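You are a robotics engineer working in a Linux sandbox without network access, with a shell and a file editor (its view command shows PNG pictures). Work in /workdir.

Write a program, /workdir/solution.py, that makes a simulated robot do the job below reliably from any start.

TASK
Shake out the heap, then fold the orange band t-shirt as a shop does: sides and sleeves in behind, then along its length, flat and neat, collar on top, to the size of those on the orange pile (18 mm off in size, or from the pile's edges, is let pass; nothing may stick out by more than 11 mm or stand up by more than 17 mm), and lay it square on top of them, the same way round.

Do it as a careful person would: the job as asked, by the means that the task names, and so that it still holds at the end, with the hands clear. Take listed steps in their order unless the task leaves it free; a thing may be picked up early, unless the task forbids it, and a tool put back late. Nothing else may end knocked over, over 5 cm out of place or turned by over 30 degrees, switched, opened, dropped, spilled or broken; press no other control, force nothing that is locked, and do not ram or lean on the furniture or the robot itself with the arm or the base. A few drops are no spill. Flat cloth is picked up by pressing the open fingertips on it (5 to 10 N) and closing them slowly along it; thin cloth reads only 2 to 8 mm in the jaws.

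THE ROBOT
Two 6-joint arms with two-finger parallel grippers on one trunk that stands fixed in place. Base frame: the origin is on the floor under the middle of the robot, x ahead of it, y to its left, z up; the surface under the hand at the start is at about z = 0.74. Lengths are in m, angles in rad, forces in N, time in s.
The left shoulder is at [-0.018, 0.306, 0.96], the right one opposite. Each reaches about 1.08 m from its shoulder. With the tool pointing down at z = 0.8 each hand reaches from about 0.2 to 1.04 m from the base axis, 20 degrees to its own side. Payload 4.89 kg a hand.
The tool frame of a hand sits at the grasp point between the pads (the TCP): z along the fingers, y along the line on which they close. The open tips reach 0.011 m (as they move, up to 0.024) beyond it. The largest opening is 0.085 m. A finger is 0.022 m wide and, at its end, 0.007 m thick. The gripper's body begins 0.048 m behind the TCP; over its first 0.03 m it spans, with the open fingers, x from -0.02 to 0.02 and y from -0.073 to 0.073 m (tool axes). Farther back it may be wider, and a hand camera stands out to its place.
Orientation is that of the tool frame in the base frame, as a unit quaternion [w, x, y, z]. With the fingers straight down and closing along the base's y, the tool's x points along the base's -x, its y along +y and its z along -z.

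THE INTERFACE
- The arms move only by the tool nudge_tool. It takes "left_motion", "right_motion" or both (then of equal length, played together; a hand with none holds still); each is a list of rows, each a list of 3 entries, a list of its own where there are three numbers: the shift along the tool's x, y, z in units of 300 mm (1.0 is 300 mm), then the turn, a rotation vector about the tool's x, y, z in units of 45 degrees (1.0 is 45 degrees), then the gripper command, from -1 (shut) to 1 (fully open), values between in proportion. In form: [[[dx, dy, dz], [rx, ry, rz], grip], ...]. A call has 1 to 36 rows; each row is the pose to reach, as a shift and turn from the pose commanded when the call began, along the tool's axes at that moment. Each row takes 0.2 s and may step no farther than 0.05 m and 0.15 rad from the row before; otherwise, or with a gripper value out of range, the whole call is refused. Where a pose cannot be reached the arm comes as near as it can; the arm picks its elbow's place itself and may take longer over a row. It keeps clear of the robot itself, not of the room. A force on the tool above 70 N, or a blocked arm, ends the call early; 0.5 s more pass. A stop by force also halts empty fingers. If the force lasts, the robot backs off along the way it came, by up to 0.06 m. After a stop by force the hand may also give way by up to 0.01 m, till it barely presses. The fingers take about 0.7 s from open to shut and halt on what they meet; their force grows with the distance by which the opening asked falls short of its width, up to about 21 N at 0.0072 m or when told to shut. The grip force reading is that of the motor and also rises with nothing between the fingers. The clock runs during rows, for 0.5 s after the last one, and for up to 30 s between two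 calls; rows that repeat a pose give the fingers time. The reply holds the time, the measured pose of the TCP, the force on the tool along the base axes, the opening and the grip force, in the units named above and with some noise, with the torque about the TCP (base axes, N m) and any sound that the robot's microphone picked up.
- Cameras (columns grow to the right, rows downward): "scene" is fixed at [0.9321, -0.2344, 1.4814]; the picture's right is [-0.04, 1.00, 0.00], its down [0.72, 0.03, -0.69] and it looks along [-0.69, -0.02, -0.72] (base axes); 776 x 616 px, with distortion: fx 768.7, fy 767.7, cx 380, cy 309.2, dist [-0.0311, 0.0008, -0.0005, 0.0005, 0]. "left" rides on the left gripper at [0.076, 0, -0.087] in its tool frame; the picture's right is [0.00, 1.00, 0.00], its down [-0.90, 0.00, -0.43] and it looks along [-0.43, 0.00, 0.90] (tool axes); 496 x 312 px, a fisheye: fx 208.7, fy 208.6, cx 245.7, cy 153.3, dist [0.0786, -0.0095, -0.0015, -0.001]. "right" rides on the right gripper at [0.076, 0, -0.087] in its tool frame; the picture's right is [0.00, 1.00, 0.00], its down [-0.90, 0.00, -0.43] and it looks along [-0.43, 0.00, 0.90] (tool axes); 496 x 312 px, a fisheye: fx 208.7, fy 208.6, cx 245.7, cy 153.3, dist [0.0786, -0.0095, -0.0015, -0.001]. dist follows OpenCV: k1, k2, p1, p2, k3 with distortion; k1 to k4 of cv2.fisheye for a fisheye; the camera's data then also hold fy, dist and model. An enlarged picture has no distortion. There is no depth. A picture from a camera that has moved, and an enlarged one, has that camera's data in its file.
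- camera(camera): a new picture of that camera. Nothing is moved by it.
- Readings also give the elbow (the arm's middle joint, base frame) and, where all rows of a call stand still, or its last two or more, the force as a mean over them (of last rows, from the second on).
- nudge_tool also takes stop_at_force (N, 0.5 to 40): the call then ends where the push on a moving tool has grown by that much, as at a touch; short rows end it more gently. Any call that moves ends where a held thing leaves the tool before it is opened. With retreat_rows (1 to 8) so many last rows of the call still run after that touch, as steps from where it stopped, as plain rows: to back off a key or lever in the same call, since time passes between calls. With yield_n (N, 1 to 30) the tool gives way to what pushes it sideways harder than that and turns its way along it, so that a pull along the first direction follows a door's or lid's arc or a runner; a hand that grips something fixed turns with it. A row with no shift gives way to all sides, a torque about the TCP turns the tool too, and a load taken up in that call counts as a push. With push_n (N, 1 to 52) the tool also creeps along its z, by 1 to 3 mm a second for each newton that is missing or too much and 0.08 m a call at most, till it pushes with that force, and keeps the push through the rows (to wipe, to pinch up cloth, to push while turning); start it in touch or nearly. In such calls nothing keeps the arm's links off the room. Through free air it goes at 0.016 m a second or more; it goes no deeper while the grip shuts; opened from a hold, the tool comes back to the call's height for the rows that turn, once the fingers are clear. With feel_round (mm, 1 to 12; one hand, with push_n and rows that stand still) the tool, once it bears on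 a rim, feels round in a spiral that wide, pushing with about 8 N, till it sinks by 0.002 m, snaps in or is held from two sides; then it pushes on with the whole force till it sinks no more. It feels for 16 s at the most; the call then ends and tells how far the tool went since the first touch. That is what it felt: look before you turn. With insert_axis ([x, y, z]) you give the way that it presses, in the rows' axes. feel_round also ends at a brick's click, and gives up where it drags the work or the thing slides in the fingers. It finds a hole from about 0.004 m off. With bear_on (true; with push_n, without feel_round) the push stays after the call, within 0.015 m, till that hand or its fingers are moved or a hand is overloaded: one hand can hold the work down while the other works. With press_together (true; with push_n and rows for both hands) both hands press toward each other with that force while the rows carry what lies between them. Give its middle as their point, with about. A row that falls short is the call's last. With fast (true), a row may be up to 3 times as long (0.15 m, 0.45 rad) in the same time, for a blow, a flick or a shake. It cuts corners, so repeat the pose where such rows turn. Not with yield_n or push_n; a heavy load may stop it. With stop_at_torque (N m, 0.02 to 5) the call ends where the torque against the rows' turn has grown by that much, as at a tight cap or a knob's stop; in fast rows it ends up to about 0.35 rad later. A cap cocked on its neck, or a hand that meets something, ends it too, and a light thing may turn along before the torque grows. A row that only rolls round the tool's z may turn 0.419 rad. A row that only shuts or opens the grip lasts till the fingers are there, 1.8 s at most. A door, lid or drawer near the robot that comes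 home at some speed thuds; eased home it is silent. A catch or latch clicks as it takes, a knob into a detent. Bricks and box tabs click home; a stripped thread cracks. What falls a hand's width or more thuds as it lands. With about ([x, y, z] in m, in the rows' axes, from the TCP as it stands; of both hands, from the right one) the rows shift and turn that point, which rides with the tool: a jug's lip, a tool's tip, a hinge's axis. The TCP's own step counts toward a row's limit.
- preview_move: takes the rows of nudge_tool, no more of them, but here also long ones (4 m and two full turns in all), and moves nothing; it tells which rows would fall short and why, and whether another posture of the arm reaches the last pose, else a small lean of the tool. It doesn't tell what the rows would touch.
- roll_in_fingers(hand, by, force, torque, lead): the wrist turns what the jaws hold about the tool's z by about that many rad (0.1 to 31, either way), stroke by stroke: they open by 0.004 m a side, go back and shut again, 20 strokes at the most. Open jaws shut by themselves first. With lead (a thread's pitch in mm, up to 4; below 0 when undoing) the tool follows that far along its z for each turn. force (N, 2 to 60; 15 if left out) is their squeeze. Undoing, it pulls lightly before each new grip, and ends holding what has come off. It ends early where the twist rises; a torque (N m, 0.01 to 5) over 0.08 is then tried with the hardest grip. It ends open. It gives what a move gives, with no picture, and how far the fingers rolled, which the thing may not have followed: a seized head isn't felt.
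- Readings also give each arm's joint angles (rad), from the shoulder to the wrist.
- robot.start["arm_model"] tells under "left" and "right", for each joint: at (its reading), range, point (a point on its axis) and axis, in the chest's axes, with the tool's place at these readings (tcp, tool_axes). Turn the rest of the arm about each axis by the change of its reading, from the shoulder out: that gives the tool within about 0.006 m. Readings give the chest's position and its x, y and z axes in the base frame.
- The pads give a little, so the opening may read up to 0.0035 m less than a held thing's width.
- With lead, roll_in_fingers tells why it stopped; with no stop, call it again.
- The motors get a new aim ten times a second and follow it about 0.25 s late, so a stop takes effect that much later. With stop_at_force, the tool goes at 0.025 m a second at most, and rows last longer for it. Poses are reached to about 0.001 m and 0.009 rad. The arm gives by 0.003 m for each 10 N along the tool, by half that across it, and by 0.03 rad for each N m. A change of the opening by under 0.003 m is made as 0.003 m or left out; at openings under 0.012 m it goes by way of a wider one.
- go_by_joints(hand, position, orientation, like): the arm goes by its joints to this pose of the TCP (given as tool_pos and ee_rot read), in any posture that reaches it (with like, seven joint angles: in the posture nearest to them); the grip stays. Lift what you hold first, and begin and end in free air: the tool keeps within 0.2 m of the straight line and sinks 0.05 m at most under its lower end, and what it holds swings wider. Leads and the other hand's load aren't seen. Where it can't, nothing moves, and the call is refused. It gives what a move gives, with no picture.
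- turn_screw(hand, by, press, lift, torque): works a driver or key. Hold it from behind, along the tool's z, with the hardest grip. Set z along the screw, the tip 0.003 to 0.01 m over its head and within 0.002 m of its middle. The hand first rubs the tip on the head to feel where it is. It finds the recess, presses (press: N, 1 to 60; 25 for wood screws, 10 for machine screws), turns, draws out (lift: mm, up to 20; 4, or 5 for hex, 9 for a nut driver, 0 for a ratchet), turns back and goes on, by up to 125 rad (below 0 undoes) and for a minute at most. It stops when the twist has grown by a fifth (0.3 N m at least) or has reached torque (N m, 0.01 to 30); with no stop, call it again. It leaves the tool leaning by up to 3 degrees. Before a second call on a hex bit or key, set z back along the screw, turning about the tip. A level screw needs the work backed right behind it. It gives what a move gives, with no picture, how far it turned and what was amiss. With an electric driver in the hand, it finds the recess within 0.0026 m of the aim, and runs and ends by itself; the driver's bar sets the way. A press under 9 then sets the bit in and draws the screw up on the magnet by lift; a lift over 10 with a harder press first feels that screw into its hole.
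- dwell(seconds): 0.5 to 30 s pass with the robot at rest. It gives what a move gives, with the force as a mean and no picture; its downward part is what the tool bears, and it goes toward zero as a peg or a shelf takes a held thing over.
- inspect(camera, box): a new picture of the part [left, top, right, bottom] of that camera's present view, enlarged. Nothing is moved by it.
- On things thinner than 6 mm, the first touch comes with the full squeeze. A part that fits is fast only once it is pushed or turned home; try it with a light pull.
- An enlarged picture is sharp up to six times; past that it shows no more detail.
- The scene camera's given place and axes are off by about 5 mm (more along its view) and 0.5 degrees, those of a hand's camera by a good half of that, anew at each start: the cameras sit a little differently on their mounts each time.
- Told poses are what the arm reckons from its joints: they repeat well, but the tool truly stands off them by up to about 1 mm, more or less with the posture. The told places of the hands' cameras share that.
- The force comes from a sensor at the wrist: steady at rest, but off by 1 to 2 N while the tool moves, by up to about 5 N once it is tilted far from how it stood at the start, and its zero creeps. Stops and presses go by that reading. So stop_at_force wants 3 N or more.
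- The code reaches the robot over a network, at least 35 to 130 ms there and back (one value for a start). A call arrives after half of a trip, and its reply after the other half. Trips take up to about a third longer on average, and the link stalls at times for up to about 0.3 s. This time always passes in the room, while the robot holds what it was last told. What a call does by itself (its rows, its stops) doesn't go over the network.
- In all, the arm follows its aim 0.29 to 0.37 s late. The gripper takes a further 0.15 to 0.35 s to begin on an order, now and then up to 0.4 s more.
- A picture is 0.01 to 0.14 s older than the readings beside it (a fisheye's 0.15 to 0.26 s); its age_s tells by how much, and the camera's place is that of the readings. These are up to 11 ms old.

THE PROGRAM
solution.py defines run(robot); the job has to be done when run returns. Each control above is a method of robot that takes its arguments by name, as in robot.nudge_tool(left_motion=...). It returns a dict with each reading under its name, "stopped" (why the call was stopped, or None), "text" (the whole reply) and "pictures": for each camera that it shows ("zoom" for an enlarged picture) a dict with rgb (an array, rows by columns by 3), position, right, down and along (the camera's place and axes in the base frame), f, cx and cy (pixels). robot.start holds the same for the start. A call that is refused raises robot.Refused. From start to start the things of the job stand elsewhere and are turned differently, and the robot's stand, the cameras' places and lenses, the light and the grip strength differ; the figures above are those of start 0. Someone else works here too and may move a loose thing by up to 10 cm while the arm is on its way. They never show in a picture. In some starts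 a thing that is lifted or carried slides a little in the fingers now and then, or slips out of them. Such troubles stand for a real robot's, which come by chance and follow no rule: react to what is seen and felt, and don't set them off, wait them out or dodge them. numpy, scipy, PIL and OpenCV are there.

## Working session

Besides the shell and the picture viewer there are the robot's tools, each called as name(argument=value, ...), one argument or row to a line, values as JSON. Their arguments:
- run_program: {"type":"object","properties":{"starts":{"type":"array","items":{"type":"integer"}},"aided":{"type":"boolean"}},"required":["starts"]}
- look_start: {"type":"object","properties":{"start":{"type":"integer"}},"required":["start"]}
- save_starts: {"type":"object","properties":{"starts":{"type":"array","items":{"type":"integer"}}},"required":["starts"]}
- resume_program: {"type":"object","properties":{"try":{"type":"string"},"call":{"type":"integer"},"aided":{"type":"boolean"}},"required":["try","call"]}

Start 0 reads:
time: 0.0
left_tool_pos: [0.4733, -0.0266, 1.1151]
left_ee_rot: [-0.001, -0.001, 1.0, 0.0]
left_wrist_force: [0.0, 0.0, 0.0]
left_ft_torque: [0.0, 0.0, 0.0]
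left_grip_width: 0.0853
left_finger_force: 0.0
left_joint angles: [0.602, 0.243, 0.0, 1.367, 1.607, 1.571, 0.604]
left_elbow: [0.1401, 0.3561, 1.3721]
right_tool_pos: [0.4732, -0.505, 1.0226]
right_ee_rot: [0.001, -0.001, 1.0, -0.001]
right_wrist_force: [0.0, 0.0, 0.0]
right_ft_torque: [0.0, 0.0, 0.0]
right_grip_width: 0.0853
right_finger_force: 0.1
right_joint angles: [-0.525, -0.18, 0.0, 2.044, 1.868, 1.571, -0.527]
right_elbow: [-0.0021, -0.3761, 1.378]
chest position: [-0.0001, 0.0002, 0.9602]
chest axes: [[1.0, 0.0004, 0.0], [-0.0004, 1.0, 0.0], [0.0, 0.0, 1.0]]
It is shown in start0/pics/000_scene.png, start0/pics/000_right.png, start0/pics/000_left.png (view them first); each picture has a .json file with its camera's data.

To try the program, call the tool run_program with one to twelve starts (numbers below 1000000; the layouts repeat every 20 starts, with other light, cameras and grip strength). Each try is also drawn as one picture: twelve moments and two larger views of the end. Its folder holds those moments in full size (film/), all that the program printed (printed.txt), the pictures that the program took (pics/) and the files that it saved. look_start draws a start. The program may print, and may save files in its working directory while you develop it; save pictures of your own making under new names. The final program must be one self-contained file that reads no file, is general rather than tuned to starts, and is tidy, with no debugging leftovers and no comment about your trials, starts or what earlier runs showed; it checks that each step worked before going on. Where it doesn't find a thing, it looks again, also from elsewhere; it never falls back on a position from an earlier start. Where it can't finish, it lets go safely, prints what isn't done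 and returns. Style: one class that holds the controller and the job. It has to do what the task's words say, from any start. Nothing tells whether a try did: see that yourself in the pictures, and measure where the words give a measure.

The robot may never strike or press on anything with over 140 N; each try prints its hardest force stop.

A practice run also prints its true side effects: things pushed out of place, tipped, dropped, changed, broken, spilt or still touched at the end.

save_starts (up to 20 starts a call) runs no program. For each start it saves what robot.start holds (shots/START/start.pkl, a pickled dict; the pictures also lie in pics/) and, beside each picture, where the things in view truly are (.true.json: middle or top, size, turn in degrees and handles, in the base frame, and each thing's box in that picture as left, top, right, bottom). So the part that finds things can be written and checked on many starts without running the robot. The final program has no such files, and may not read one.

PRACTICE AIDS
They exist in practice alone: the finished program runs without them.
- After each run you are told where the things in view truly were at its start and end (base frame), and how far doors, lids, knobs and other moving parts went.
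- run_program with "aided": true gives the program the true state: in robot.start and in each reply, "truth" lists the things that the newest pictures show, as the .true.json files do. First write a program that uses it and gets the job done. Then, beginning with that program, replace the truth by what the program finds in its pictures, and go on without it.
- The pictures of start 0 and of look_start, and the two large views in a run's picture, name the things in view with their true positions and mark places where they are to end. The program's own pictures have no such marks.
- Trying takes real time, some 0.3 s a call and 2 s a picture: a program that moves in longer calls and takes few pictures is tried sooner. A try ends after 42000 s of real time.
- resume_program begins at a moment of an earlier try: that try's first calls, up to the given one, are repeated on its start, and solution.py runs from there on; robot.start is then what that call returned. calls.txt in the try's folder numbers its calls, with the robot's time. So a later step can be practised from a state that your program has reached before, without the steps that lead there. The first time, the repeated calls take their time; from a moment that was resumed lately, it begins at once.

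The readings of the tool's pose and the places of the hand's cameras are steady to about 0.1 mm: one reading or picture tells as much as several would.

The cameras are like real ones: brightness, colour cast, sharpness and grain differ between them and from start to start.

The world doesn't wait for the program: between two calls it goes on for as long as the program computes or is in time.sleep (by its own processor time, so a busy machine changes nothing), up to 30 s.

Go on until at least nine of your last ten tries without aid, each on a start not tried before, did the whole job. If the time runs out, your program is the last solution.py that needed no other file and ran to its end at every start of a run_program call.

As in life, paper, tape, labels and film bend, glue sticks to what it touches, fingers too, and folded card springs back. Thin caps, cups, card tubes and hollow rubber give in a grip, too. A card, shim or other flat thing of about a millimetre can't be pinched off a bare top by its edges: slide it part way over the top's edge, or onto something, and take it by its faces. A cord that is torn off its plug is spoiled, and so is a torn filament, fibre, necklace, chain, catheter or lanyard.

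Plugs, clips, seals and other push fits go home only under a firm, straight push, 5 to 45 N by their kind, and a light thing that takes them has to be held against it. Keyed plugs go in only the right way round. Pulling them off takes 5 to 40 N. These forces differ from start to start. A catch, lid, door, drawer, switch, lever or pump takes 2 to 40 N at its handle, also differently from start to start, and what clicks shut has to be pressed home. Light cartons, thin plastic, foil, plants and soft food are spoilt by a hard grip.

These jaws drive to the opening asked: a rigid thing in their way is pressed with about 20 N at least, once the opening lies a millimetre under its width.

```bash
cd /workdir; ls -laR . | head -50; cat start0/pics/*.json; nproc; free -g; python3 -c "import numpy, scipy, cv2, PIL; print(numpy.__version__, scipy.__version__, cv2.__version__, PIL.__version__)"; python3 --version; pip list 2>/dev/null | head -50
```

```text
.:
total 16
drwxr-xr-x  4 agent agent 4096 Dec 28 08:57 .
drwxr-xr-x 22 root  root  4096 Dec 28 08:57 ..
drwxr-xr-x  2 agent agent 4096 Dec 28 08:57 pics
drwxr-xr-x  3 agent agent 4096 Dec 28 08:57 start0

./pics:
total 8
drwxr-xr-x 2 agent agent 4096 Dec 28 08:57 .
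drwxr-xr-x 4 agent agent 4096 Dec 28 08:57 ..

./start0:
total 12
drwxr-xr-x 3 agent agent 4096 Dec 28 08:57 .
drwxr-xr-x 4 agent agent 4096 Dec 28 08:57 ..
drwxr-xr-x 2 agent agent 4096 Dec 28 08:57 pics

./start0/pics:
total 1008
drwxr-xr-x 2 agent agent   4096 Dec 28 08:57 .
drwxr-xr-x 3 agent agent   4096 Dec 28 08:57 ..
-rw-r--r-- 1 agent agent    273 Jan  1  1970 000_left.json
-rw-r--r-- 1 agent agent 199714 Jan  1  1970 000_left.png
-rw-r--r-- 1 agent agent    274 Jan  1  1970 000_right.json
-rw-r--r-- 1 agent agent 216930 Jan  1  1970 000_right.png
-rw-r--r-- 1 agent agent    278 Jan  1  1970 000_scene.json
-rw-r--r-- 1 agent agent 590189 Jan  1  1970 000_scene.png
{"position": [0.3956, -0.0262, 1.2029], "right": [-0.0028, 1.0, 0.0004], "down": [0.9033, 0.0025, 0.4291], "along": [0.4291, 0.0015, -0.9033], "f": 208.7, "cx": 245.7, "cy": 153.3, "fy": 208.6, "dist": [0.0786, -0.0095, -0.0015, -0.001], "model": "fisheye", "age_s": 0.189}{"position": [0.3969, -0.5057, 1.109], "right": [-0.0032, 1.0, -0.0022], "down": [0.9021, 0.0038, 0.4316], "along": [0.4316, -0.0006, -0.9021], "f": 208.7, "cx": 245.7, "cy": 153.3, "fy": 208.6, "dist": [0.0786, -0.0095, -0.0015, -0.001], "model": "fisheye", "age_s": 0.224}{"position": [0.9321, -0.2344, 1.4814], "right": [-0.0354, 0.9994, 0.0], "down": [0.7217, 0.0256, -0.6917], "along": [-0.6912, -0.0245, -0.7222], "f": 768.7, "cx": 380.0, "cy": 309.2, "fy": 767.7, "dist": [-0.0311, 0.0008, -0.0005, 0.0005, 0], "model": "radial", "age_s": 0.116}2
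               total        used        free      shared  buff/cache   available
Mem:               3           0           3           0           0           3
Swap:              0           0           0
2.3.5 1.16.1 4.12.0 12.3.0
Python 3.13.15
```

View /workdir/start0/pics/000_scene.png

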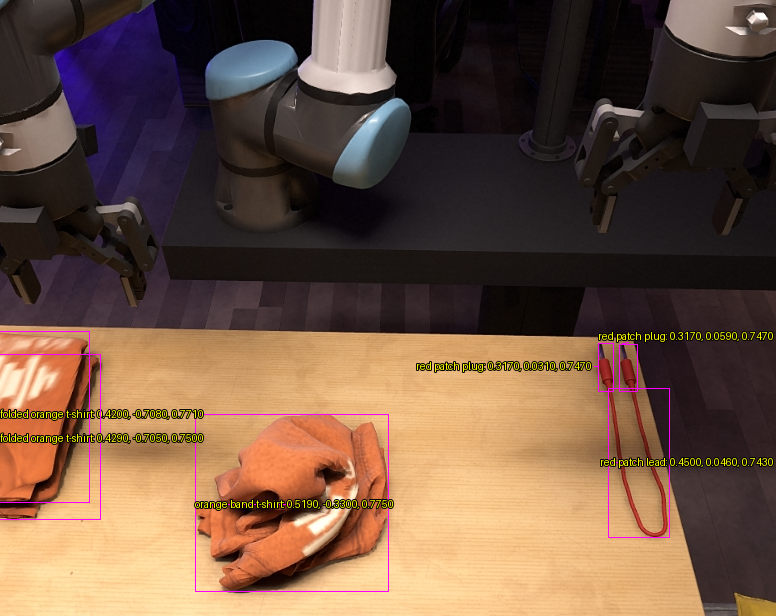

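View /workdir/start0/pics/000_right.png

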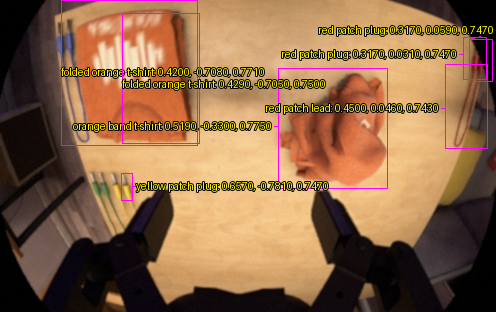

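View /workdir/start0/pics/000_left.png

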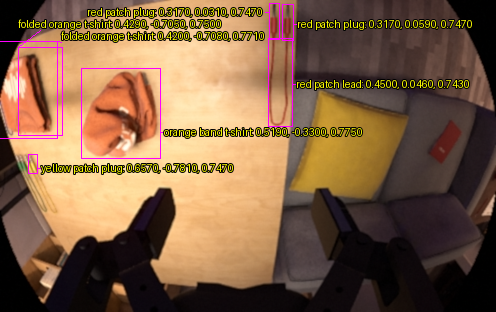

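save_starts(
  starts=[0,1,2,3,4,5,6,7,8,9,10,11,12,13,14,15,16,17,18,19],
)

```text
shots/0: start.pkl, pics/000_scene.true.json, pics/000_right.true.json, pics/000_left.true.json
shots/1: start.pkl, pics/000_scene.true.json, pics/000_right.true.json, pics/000_left.true.json
shots/2: start.pkl, pics/000_scene.true.json, pics/000_right.true.json, pics/000_left.true.json
shots/3: start.pkl, pics/000_scene.true.json, pics/000_right.true.json, pics/000_left.true.json
shots/4: start.pkl, pics/000_scene.true.json, pics/000_right.true.json, pics/000_left.true.json
shots/5: start.pkl, pics/000_scene.true.json, pics/000_right.true.json, pics/000_left.true.json
shots/6: start.pkl, pics/000_scene.true.json, pics/000_right.true.json, pics/000_left.true.json
shots/7: start.pkl, pics/000_scene.true.json, pics/000_right.true.json, pics/000_left.true.json
shots/8: start.pkl, pics/000_scene.true.json, pics/000_right.true.json, pics/000_left.true.json
shots/9: start.pkl, pics/000_scene.true.json, pics/000_right.true.json, pics/000_left.true.json
shots/10: start.pkl, pics/000_scene.true.json, pics/000_right.true.json, pics/000_left.true.json
shots/11: start.pkl, pics/000_scene.true.json, pics/000_right.true.json, pics/000_left.true.json
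shots/12: start.pkl, pics/000_scene.true.json, pics/000_right.true.json, pics/000_left.true.json
shots/13: start.pkl, pics/000_scene.true.json, pics/000_right.true.json, pics/000_left.true.json
shots/14: start.pkl, pics/000_scene.true.json, pics/000_right.true.json, pics/000_left.true.json
shots/15: start.pkl, pics/000_scene.true.json, pics/000_right.true.json, pics/000_left.true.json
shots/16: start.pkl, pics/000_scene.true.json, pics/000_right.true.json, pics/000_left.true.json
shots/17: start.pkl, pics/000_scene.true.json, pics/000_right.true.json, pics/000_left.true.json
shots/18: start.pkl, pics/000_scene.true.json, pics/000_right.true.json, pics/000_left.true.json
shots/19: start.pkl, pics/000_scene.true.json, pics/000_right.true.json, pics/000_left.true.json
```

```bash
cd /workdir; ls -R shots/0; cat shots/0/pics/000_right.true.json; python3 -c "
import pickle
s=pickle.load(open('shots/0/start.pkl','rb'))
for k,v in s.items():
    if k=='pictures':
        for c,p in v.items(): print(c,{a:(b.shape if a=='rgb' else b) for a,b in p.items()})
    else: print(k,':',v)
"
```

```text
shots/0:
pics
start.pkl

shots/0/pics:
000_left.json
000_left.png
000_left.true.json
000_right.json
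000_right.png
000_right.true.json
000_scene.json
000_scene.png
000_scene.true.json
{"time_s": 0.0, "things": [{"name": "orange band t-shirt", "centre": [0.519, -0.33, 0.775], "corners": [[0.411, -0.262, 0.744], [0.491, -0.43, 0.746], [0.617, -0.395, 0.75], [0.557, -0.245, 0.75]], "top_z": 0.868, "own_corners": [[0.438, -0.325, 0.742], [0.514, -0.307, 0.741], [0.536, -0.428, 0.741], [0.458, -0.257, 0.743]], "lies_open": 0.17, "neck": [0.61, -0.382, 0.741], "box": [278, 68, 387, 188]}, {"name": "folded orange t-shirt", "centre": [0.42, -0.708, 0.771], "size": [0.215, 0.244, 0.021], "yaw": -90.0, "tilt": 0, "foot_top_z": [0.761, 0.781], "box": [61, 0, 197, 145]}, {"name": "folded orange t-shirt", "centre": [0.429, -0.705, 0.75], "size": [0.215, 0.244, 0.021], "yaw": -93.0, "tilt": 0, "foot_top_z": [0.738, 0.762], "box": [122, 13, 199, 143]}, {"name": "red patch lead", "centre": [0.45, 0.046, 0.743], "corners": [[0.352, 0.059, 0.747], [0.352, 0.031, 0.747], [0.543, 0.04, 0.742], [0.541, 0.056, 0.742]], "top_z": 0.747, "box": [445, 64, 487, 148]}, {"name": "red patch plug", "centre": [0.317, 0.031, 0.747], "size": [0.014, 0.014, 0.074], "yaw": -100.0, "tilt": 90, "foot_top_z": [0.74, 0.754], "box": [463, 37, 486, 79]}, {"name": "red patch plug", "centre": [0.317, 0.059, 0.747], "size": [0.014, 0.014, 0.074], "yaw": -134.0, "tilt": 90, "foot_top_z": [0.74, 0.754], "box": [469, 39, 492, 81]}, {"name": "yellow patch plug", "centre": [0.657, -0.781, 0.747], "size": [0.014, 0.014, 0.074], "yaw": -101.0, "tilt": 90, "foot_top_z": [0.74, 0.754], "box": [121, 173, 132, 200]}]}stopped : None
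text : time: 0.0
left_tool_pos: [0.4733, -0.0266, 1.1151]
left_ee_rot: [-0.001, -0.001, 1.0, 0.0]
left_wrist_force: [0.0, 0.0, 0.0]
left_ft_torque: [0.0, 0.0, 0.0]
left_grip_width: 0.0853
left_finger_force: 0.0
left_joint angles: [0.602, 0.243, 0.0, 1.367, 1.607, 1.571, 0.604]
left_elbow: [0.1401, 0.3561, 1.3721]
right_tool_pos: [0.4732, -0.505, 1.0226]
right_ee_rot: [0.001, -0.001, 1.0, -0.001]
right_wrist_force: [0.0, 0.0, 0.0]
right_ft_torque: [0.0, 0.0, 0.0]
right_grip_width: 0.0853
right_finger_force: 0.1
right_joint angles: [-0.525, -0.18, 0.0, 2.044, 1.868, 1.571, -0.527]
right_elbow: [-0.0021, -0.3761, 1.378]
chest position: [-0.0001, 0.0002, 0.9602]
chest axes: [[1.0, 0.0004, 0.0], [-0.0004, 1.0, 0.0], [0.0, 0.0, 1.0]]
time : 0.0
left_tool_pos : [0.4733, -0.0266, 1.1151]
left_ee_rot : [-0.001, -0.001, 1.0, 0.0]
left_wrist_force : [0.0, 0.0, 0.0]
left_ft_torque : [0.0, 0.0, 0.0]
left_grip_width : 0.0853
left_finger_force : 0.0
left_joint angles : [0.602, 0.243, 0.0, 1.367, 1.607, 1.571, 0.604]
left_elbow : [0.1401, 0.3561, 1.3721]
right_tool_pos : [0.4732, -0.505, 1.0226]
right_ee_rot : [0.001, -0.001, 1.0, -0.001]
right_wrist_force : [0.0, 0.0, 0.0]
right_ft_torque : [0.0, 0.0, 0.0]
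right_grip_width : 0.0853
right_finger_force : 0.1
right_joint angles : [-0.525, -0.18, 0.0, 2.044, 1.868, 1.571, -0.527]
right_elbow : [-0.0021, -0.3761, 1.378]
chest position : [-0.0001, 0.0002, 0.9602]
chest axes : [[1.0, 0.0004, 0.0], [-0.0004, 1.0, 0.0], [0.0, 0.0, 1.0]]
scene {'position': array([ 0.9321, -0.2344,  1.4814]), 'right': array([-0.0354,  0.9994,  0.    ]), 'down': array([ 0.7217,  0.0256, -0.6917]), 'along': array([-0.6912, -0.0245, -0.7222]), 'f': 768.7, 'cx': 380.0, 'cy': 309.2, 'fy': 767.7, 'dist': array([-0.0311,  0.0008, -0.0005,  0.0005,  0.    ]), 'model': 'radial', 'age_s': 0.116, 'rgb': (616, 776, 3)}
right {'position': array([ 0.3969, -0.5057,  1.109 ]), 'right': array([-0.0032,  1.    , -0.0022]), 'down': array([0.9021, 0.0038, 0.4316]), 'along': array([ 4.316e-01, -6.000e-04, -9.021e-01]), 'f': 208.7, 'cx': 245.7, 'cy': 153.3, 'fy': 208.6, 'dist': array([ 0.0786, -0.0095, -0.0015, -0.001 ]), 'model': 'fisheye', 'age_s': 0.224, 'rgb': (312, 496, 3)}
left {'position': array([ 0.3956, -0.0262,  1.2029]), 'right': array([-2.8e-03,  1.0e+00,  4.0e-04]), 'down': array([0.9033, 0.0025, 0.4291]), 'along': array([ 0.4291,  0.0015, -0.9033]), 'f': 208.7, 'cx': 245.7, 'cy': 153.3, 'fy': 208.6, 'dist': array([ 0.0786, -0.0095, -0.0015, -0.001 ]), 'model': 'fisheye', 'age_s': 0.189, 'rgb': (312, 496, 3)}
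arm_model : {'left': {'at': [0.60214, 0.24312, 0.0, 1.36624, 1.60762, 1.57045, 0.60336], 'range': [[-2.96706, 2.96706], [-1.65806, 1.95477], [0.0, 0.0], [0.03491, 2.86234], [-1.15192, 4.76475], [-2.96706, 2.96706], [-3.05433, 3.05433]], 'point': [[0.06, 0.42, 0.0], [-0.0182, 0.3063, 0.0], [-0.0182, 0.3063, 0.0], [0.1404, 0.3563, 0.4125], [0.4632, 0.1344, 0.3974], [0.3913, 0.0298, 0.3974], [0.4735, -0.0268, 0.2972]], 'axis': [[0.0, 0.0, -1.0], [0.5664, 0.8242, 0.0], [0.0, 0.0, 0.0], [0.5664, 0.8242, 0.0], [-0.5664, -0.8242, 0.0], [0.8242, -0.5664, -0.0017], [0.0016, -0.0007, 1.0]], 'slides': [False, False, False, False, False, False, False], 'tcp': [0.4733, -0.0267, 0.1552], 'tool_axes': [[-1.0, -0.0012, 0.0016], [-0.0012, 1.0, 0.0007], [-0.0016, 0.0007, -1.0]]}, 'right': {'at': [-0.52604, -0.17907, 0.0, 2.04413, 1.86698, 1.57167, -0.52779], 'range': [[-2.96706, 2.96706], [-1.65806, 1.95477], [0.0, 0.0], [0.03491, 2.86234], [-1.15192, 4.76475], [-2.96706, 2.96706], [-3.05433, 3.05433]], 'point': [[0.06, -0.42, 0.0], [0.1293, -0.3007, 0.0], [0.1293, -0.3007, 0.0], [-0.0019, -0.376, 0.4182], [0.3225, -0.5643, 0.3045], [0.3863, -0.4545, 0.3045], [0.4729, -0.5048, 0.2047]], 'axis': [[0.0, 0.0, 1.0], [0.5021, 0.8648, 0.0], [0.0, 0.0, 0.0], [0.5021, 0.8648, 0.0], [-0.5021, -0.8648, 0.0], [-0.8648, 0.5021, -0.0019], [0.0012, -0.0016, -1.0]], 'slides': [False, False, False, False, False, False, False], 'tcp': [0.473, -0.5051, 0.0627], 'tool_axes': [[-1.0, -0.0019, -0.0012], [-0.0019, 1.0, -0.0016], [0.0012, -0.0016, -1.0]]}}
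```

```bash
cd /workdir; mkdir -p dev; python3 -c "
import pickle, numpy as np, cv2
for cam,(w,h),nc in (('scene',(388,308),5),('right',(496,312),4),('left',(496,312),4)):
    ims=[]
    for i in range(20):
        s=pickle.load(open(f'shots/{i}/start.pkl','rb'))
        im=cv2.resize(s['pictures'][cam]['rgb'][:,:,::-1],(w,h),interpolation=cv2.INTER_AREA).copy()
        cv2.putText(im,str(i),(5,20),0,0.7,(0,255,0),2)
        ims.append(im)
    cv2.imwrite(f'dev/all_{cam}.png',np.vstack([np.hstack(ims[r*nc:r*nc+nc]) for r in range(20//nc)]))
"
```

```text
(no output)
```

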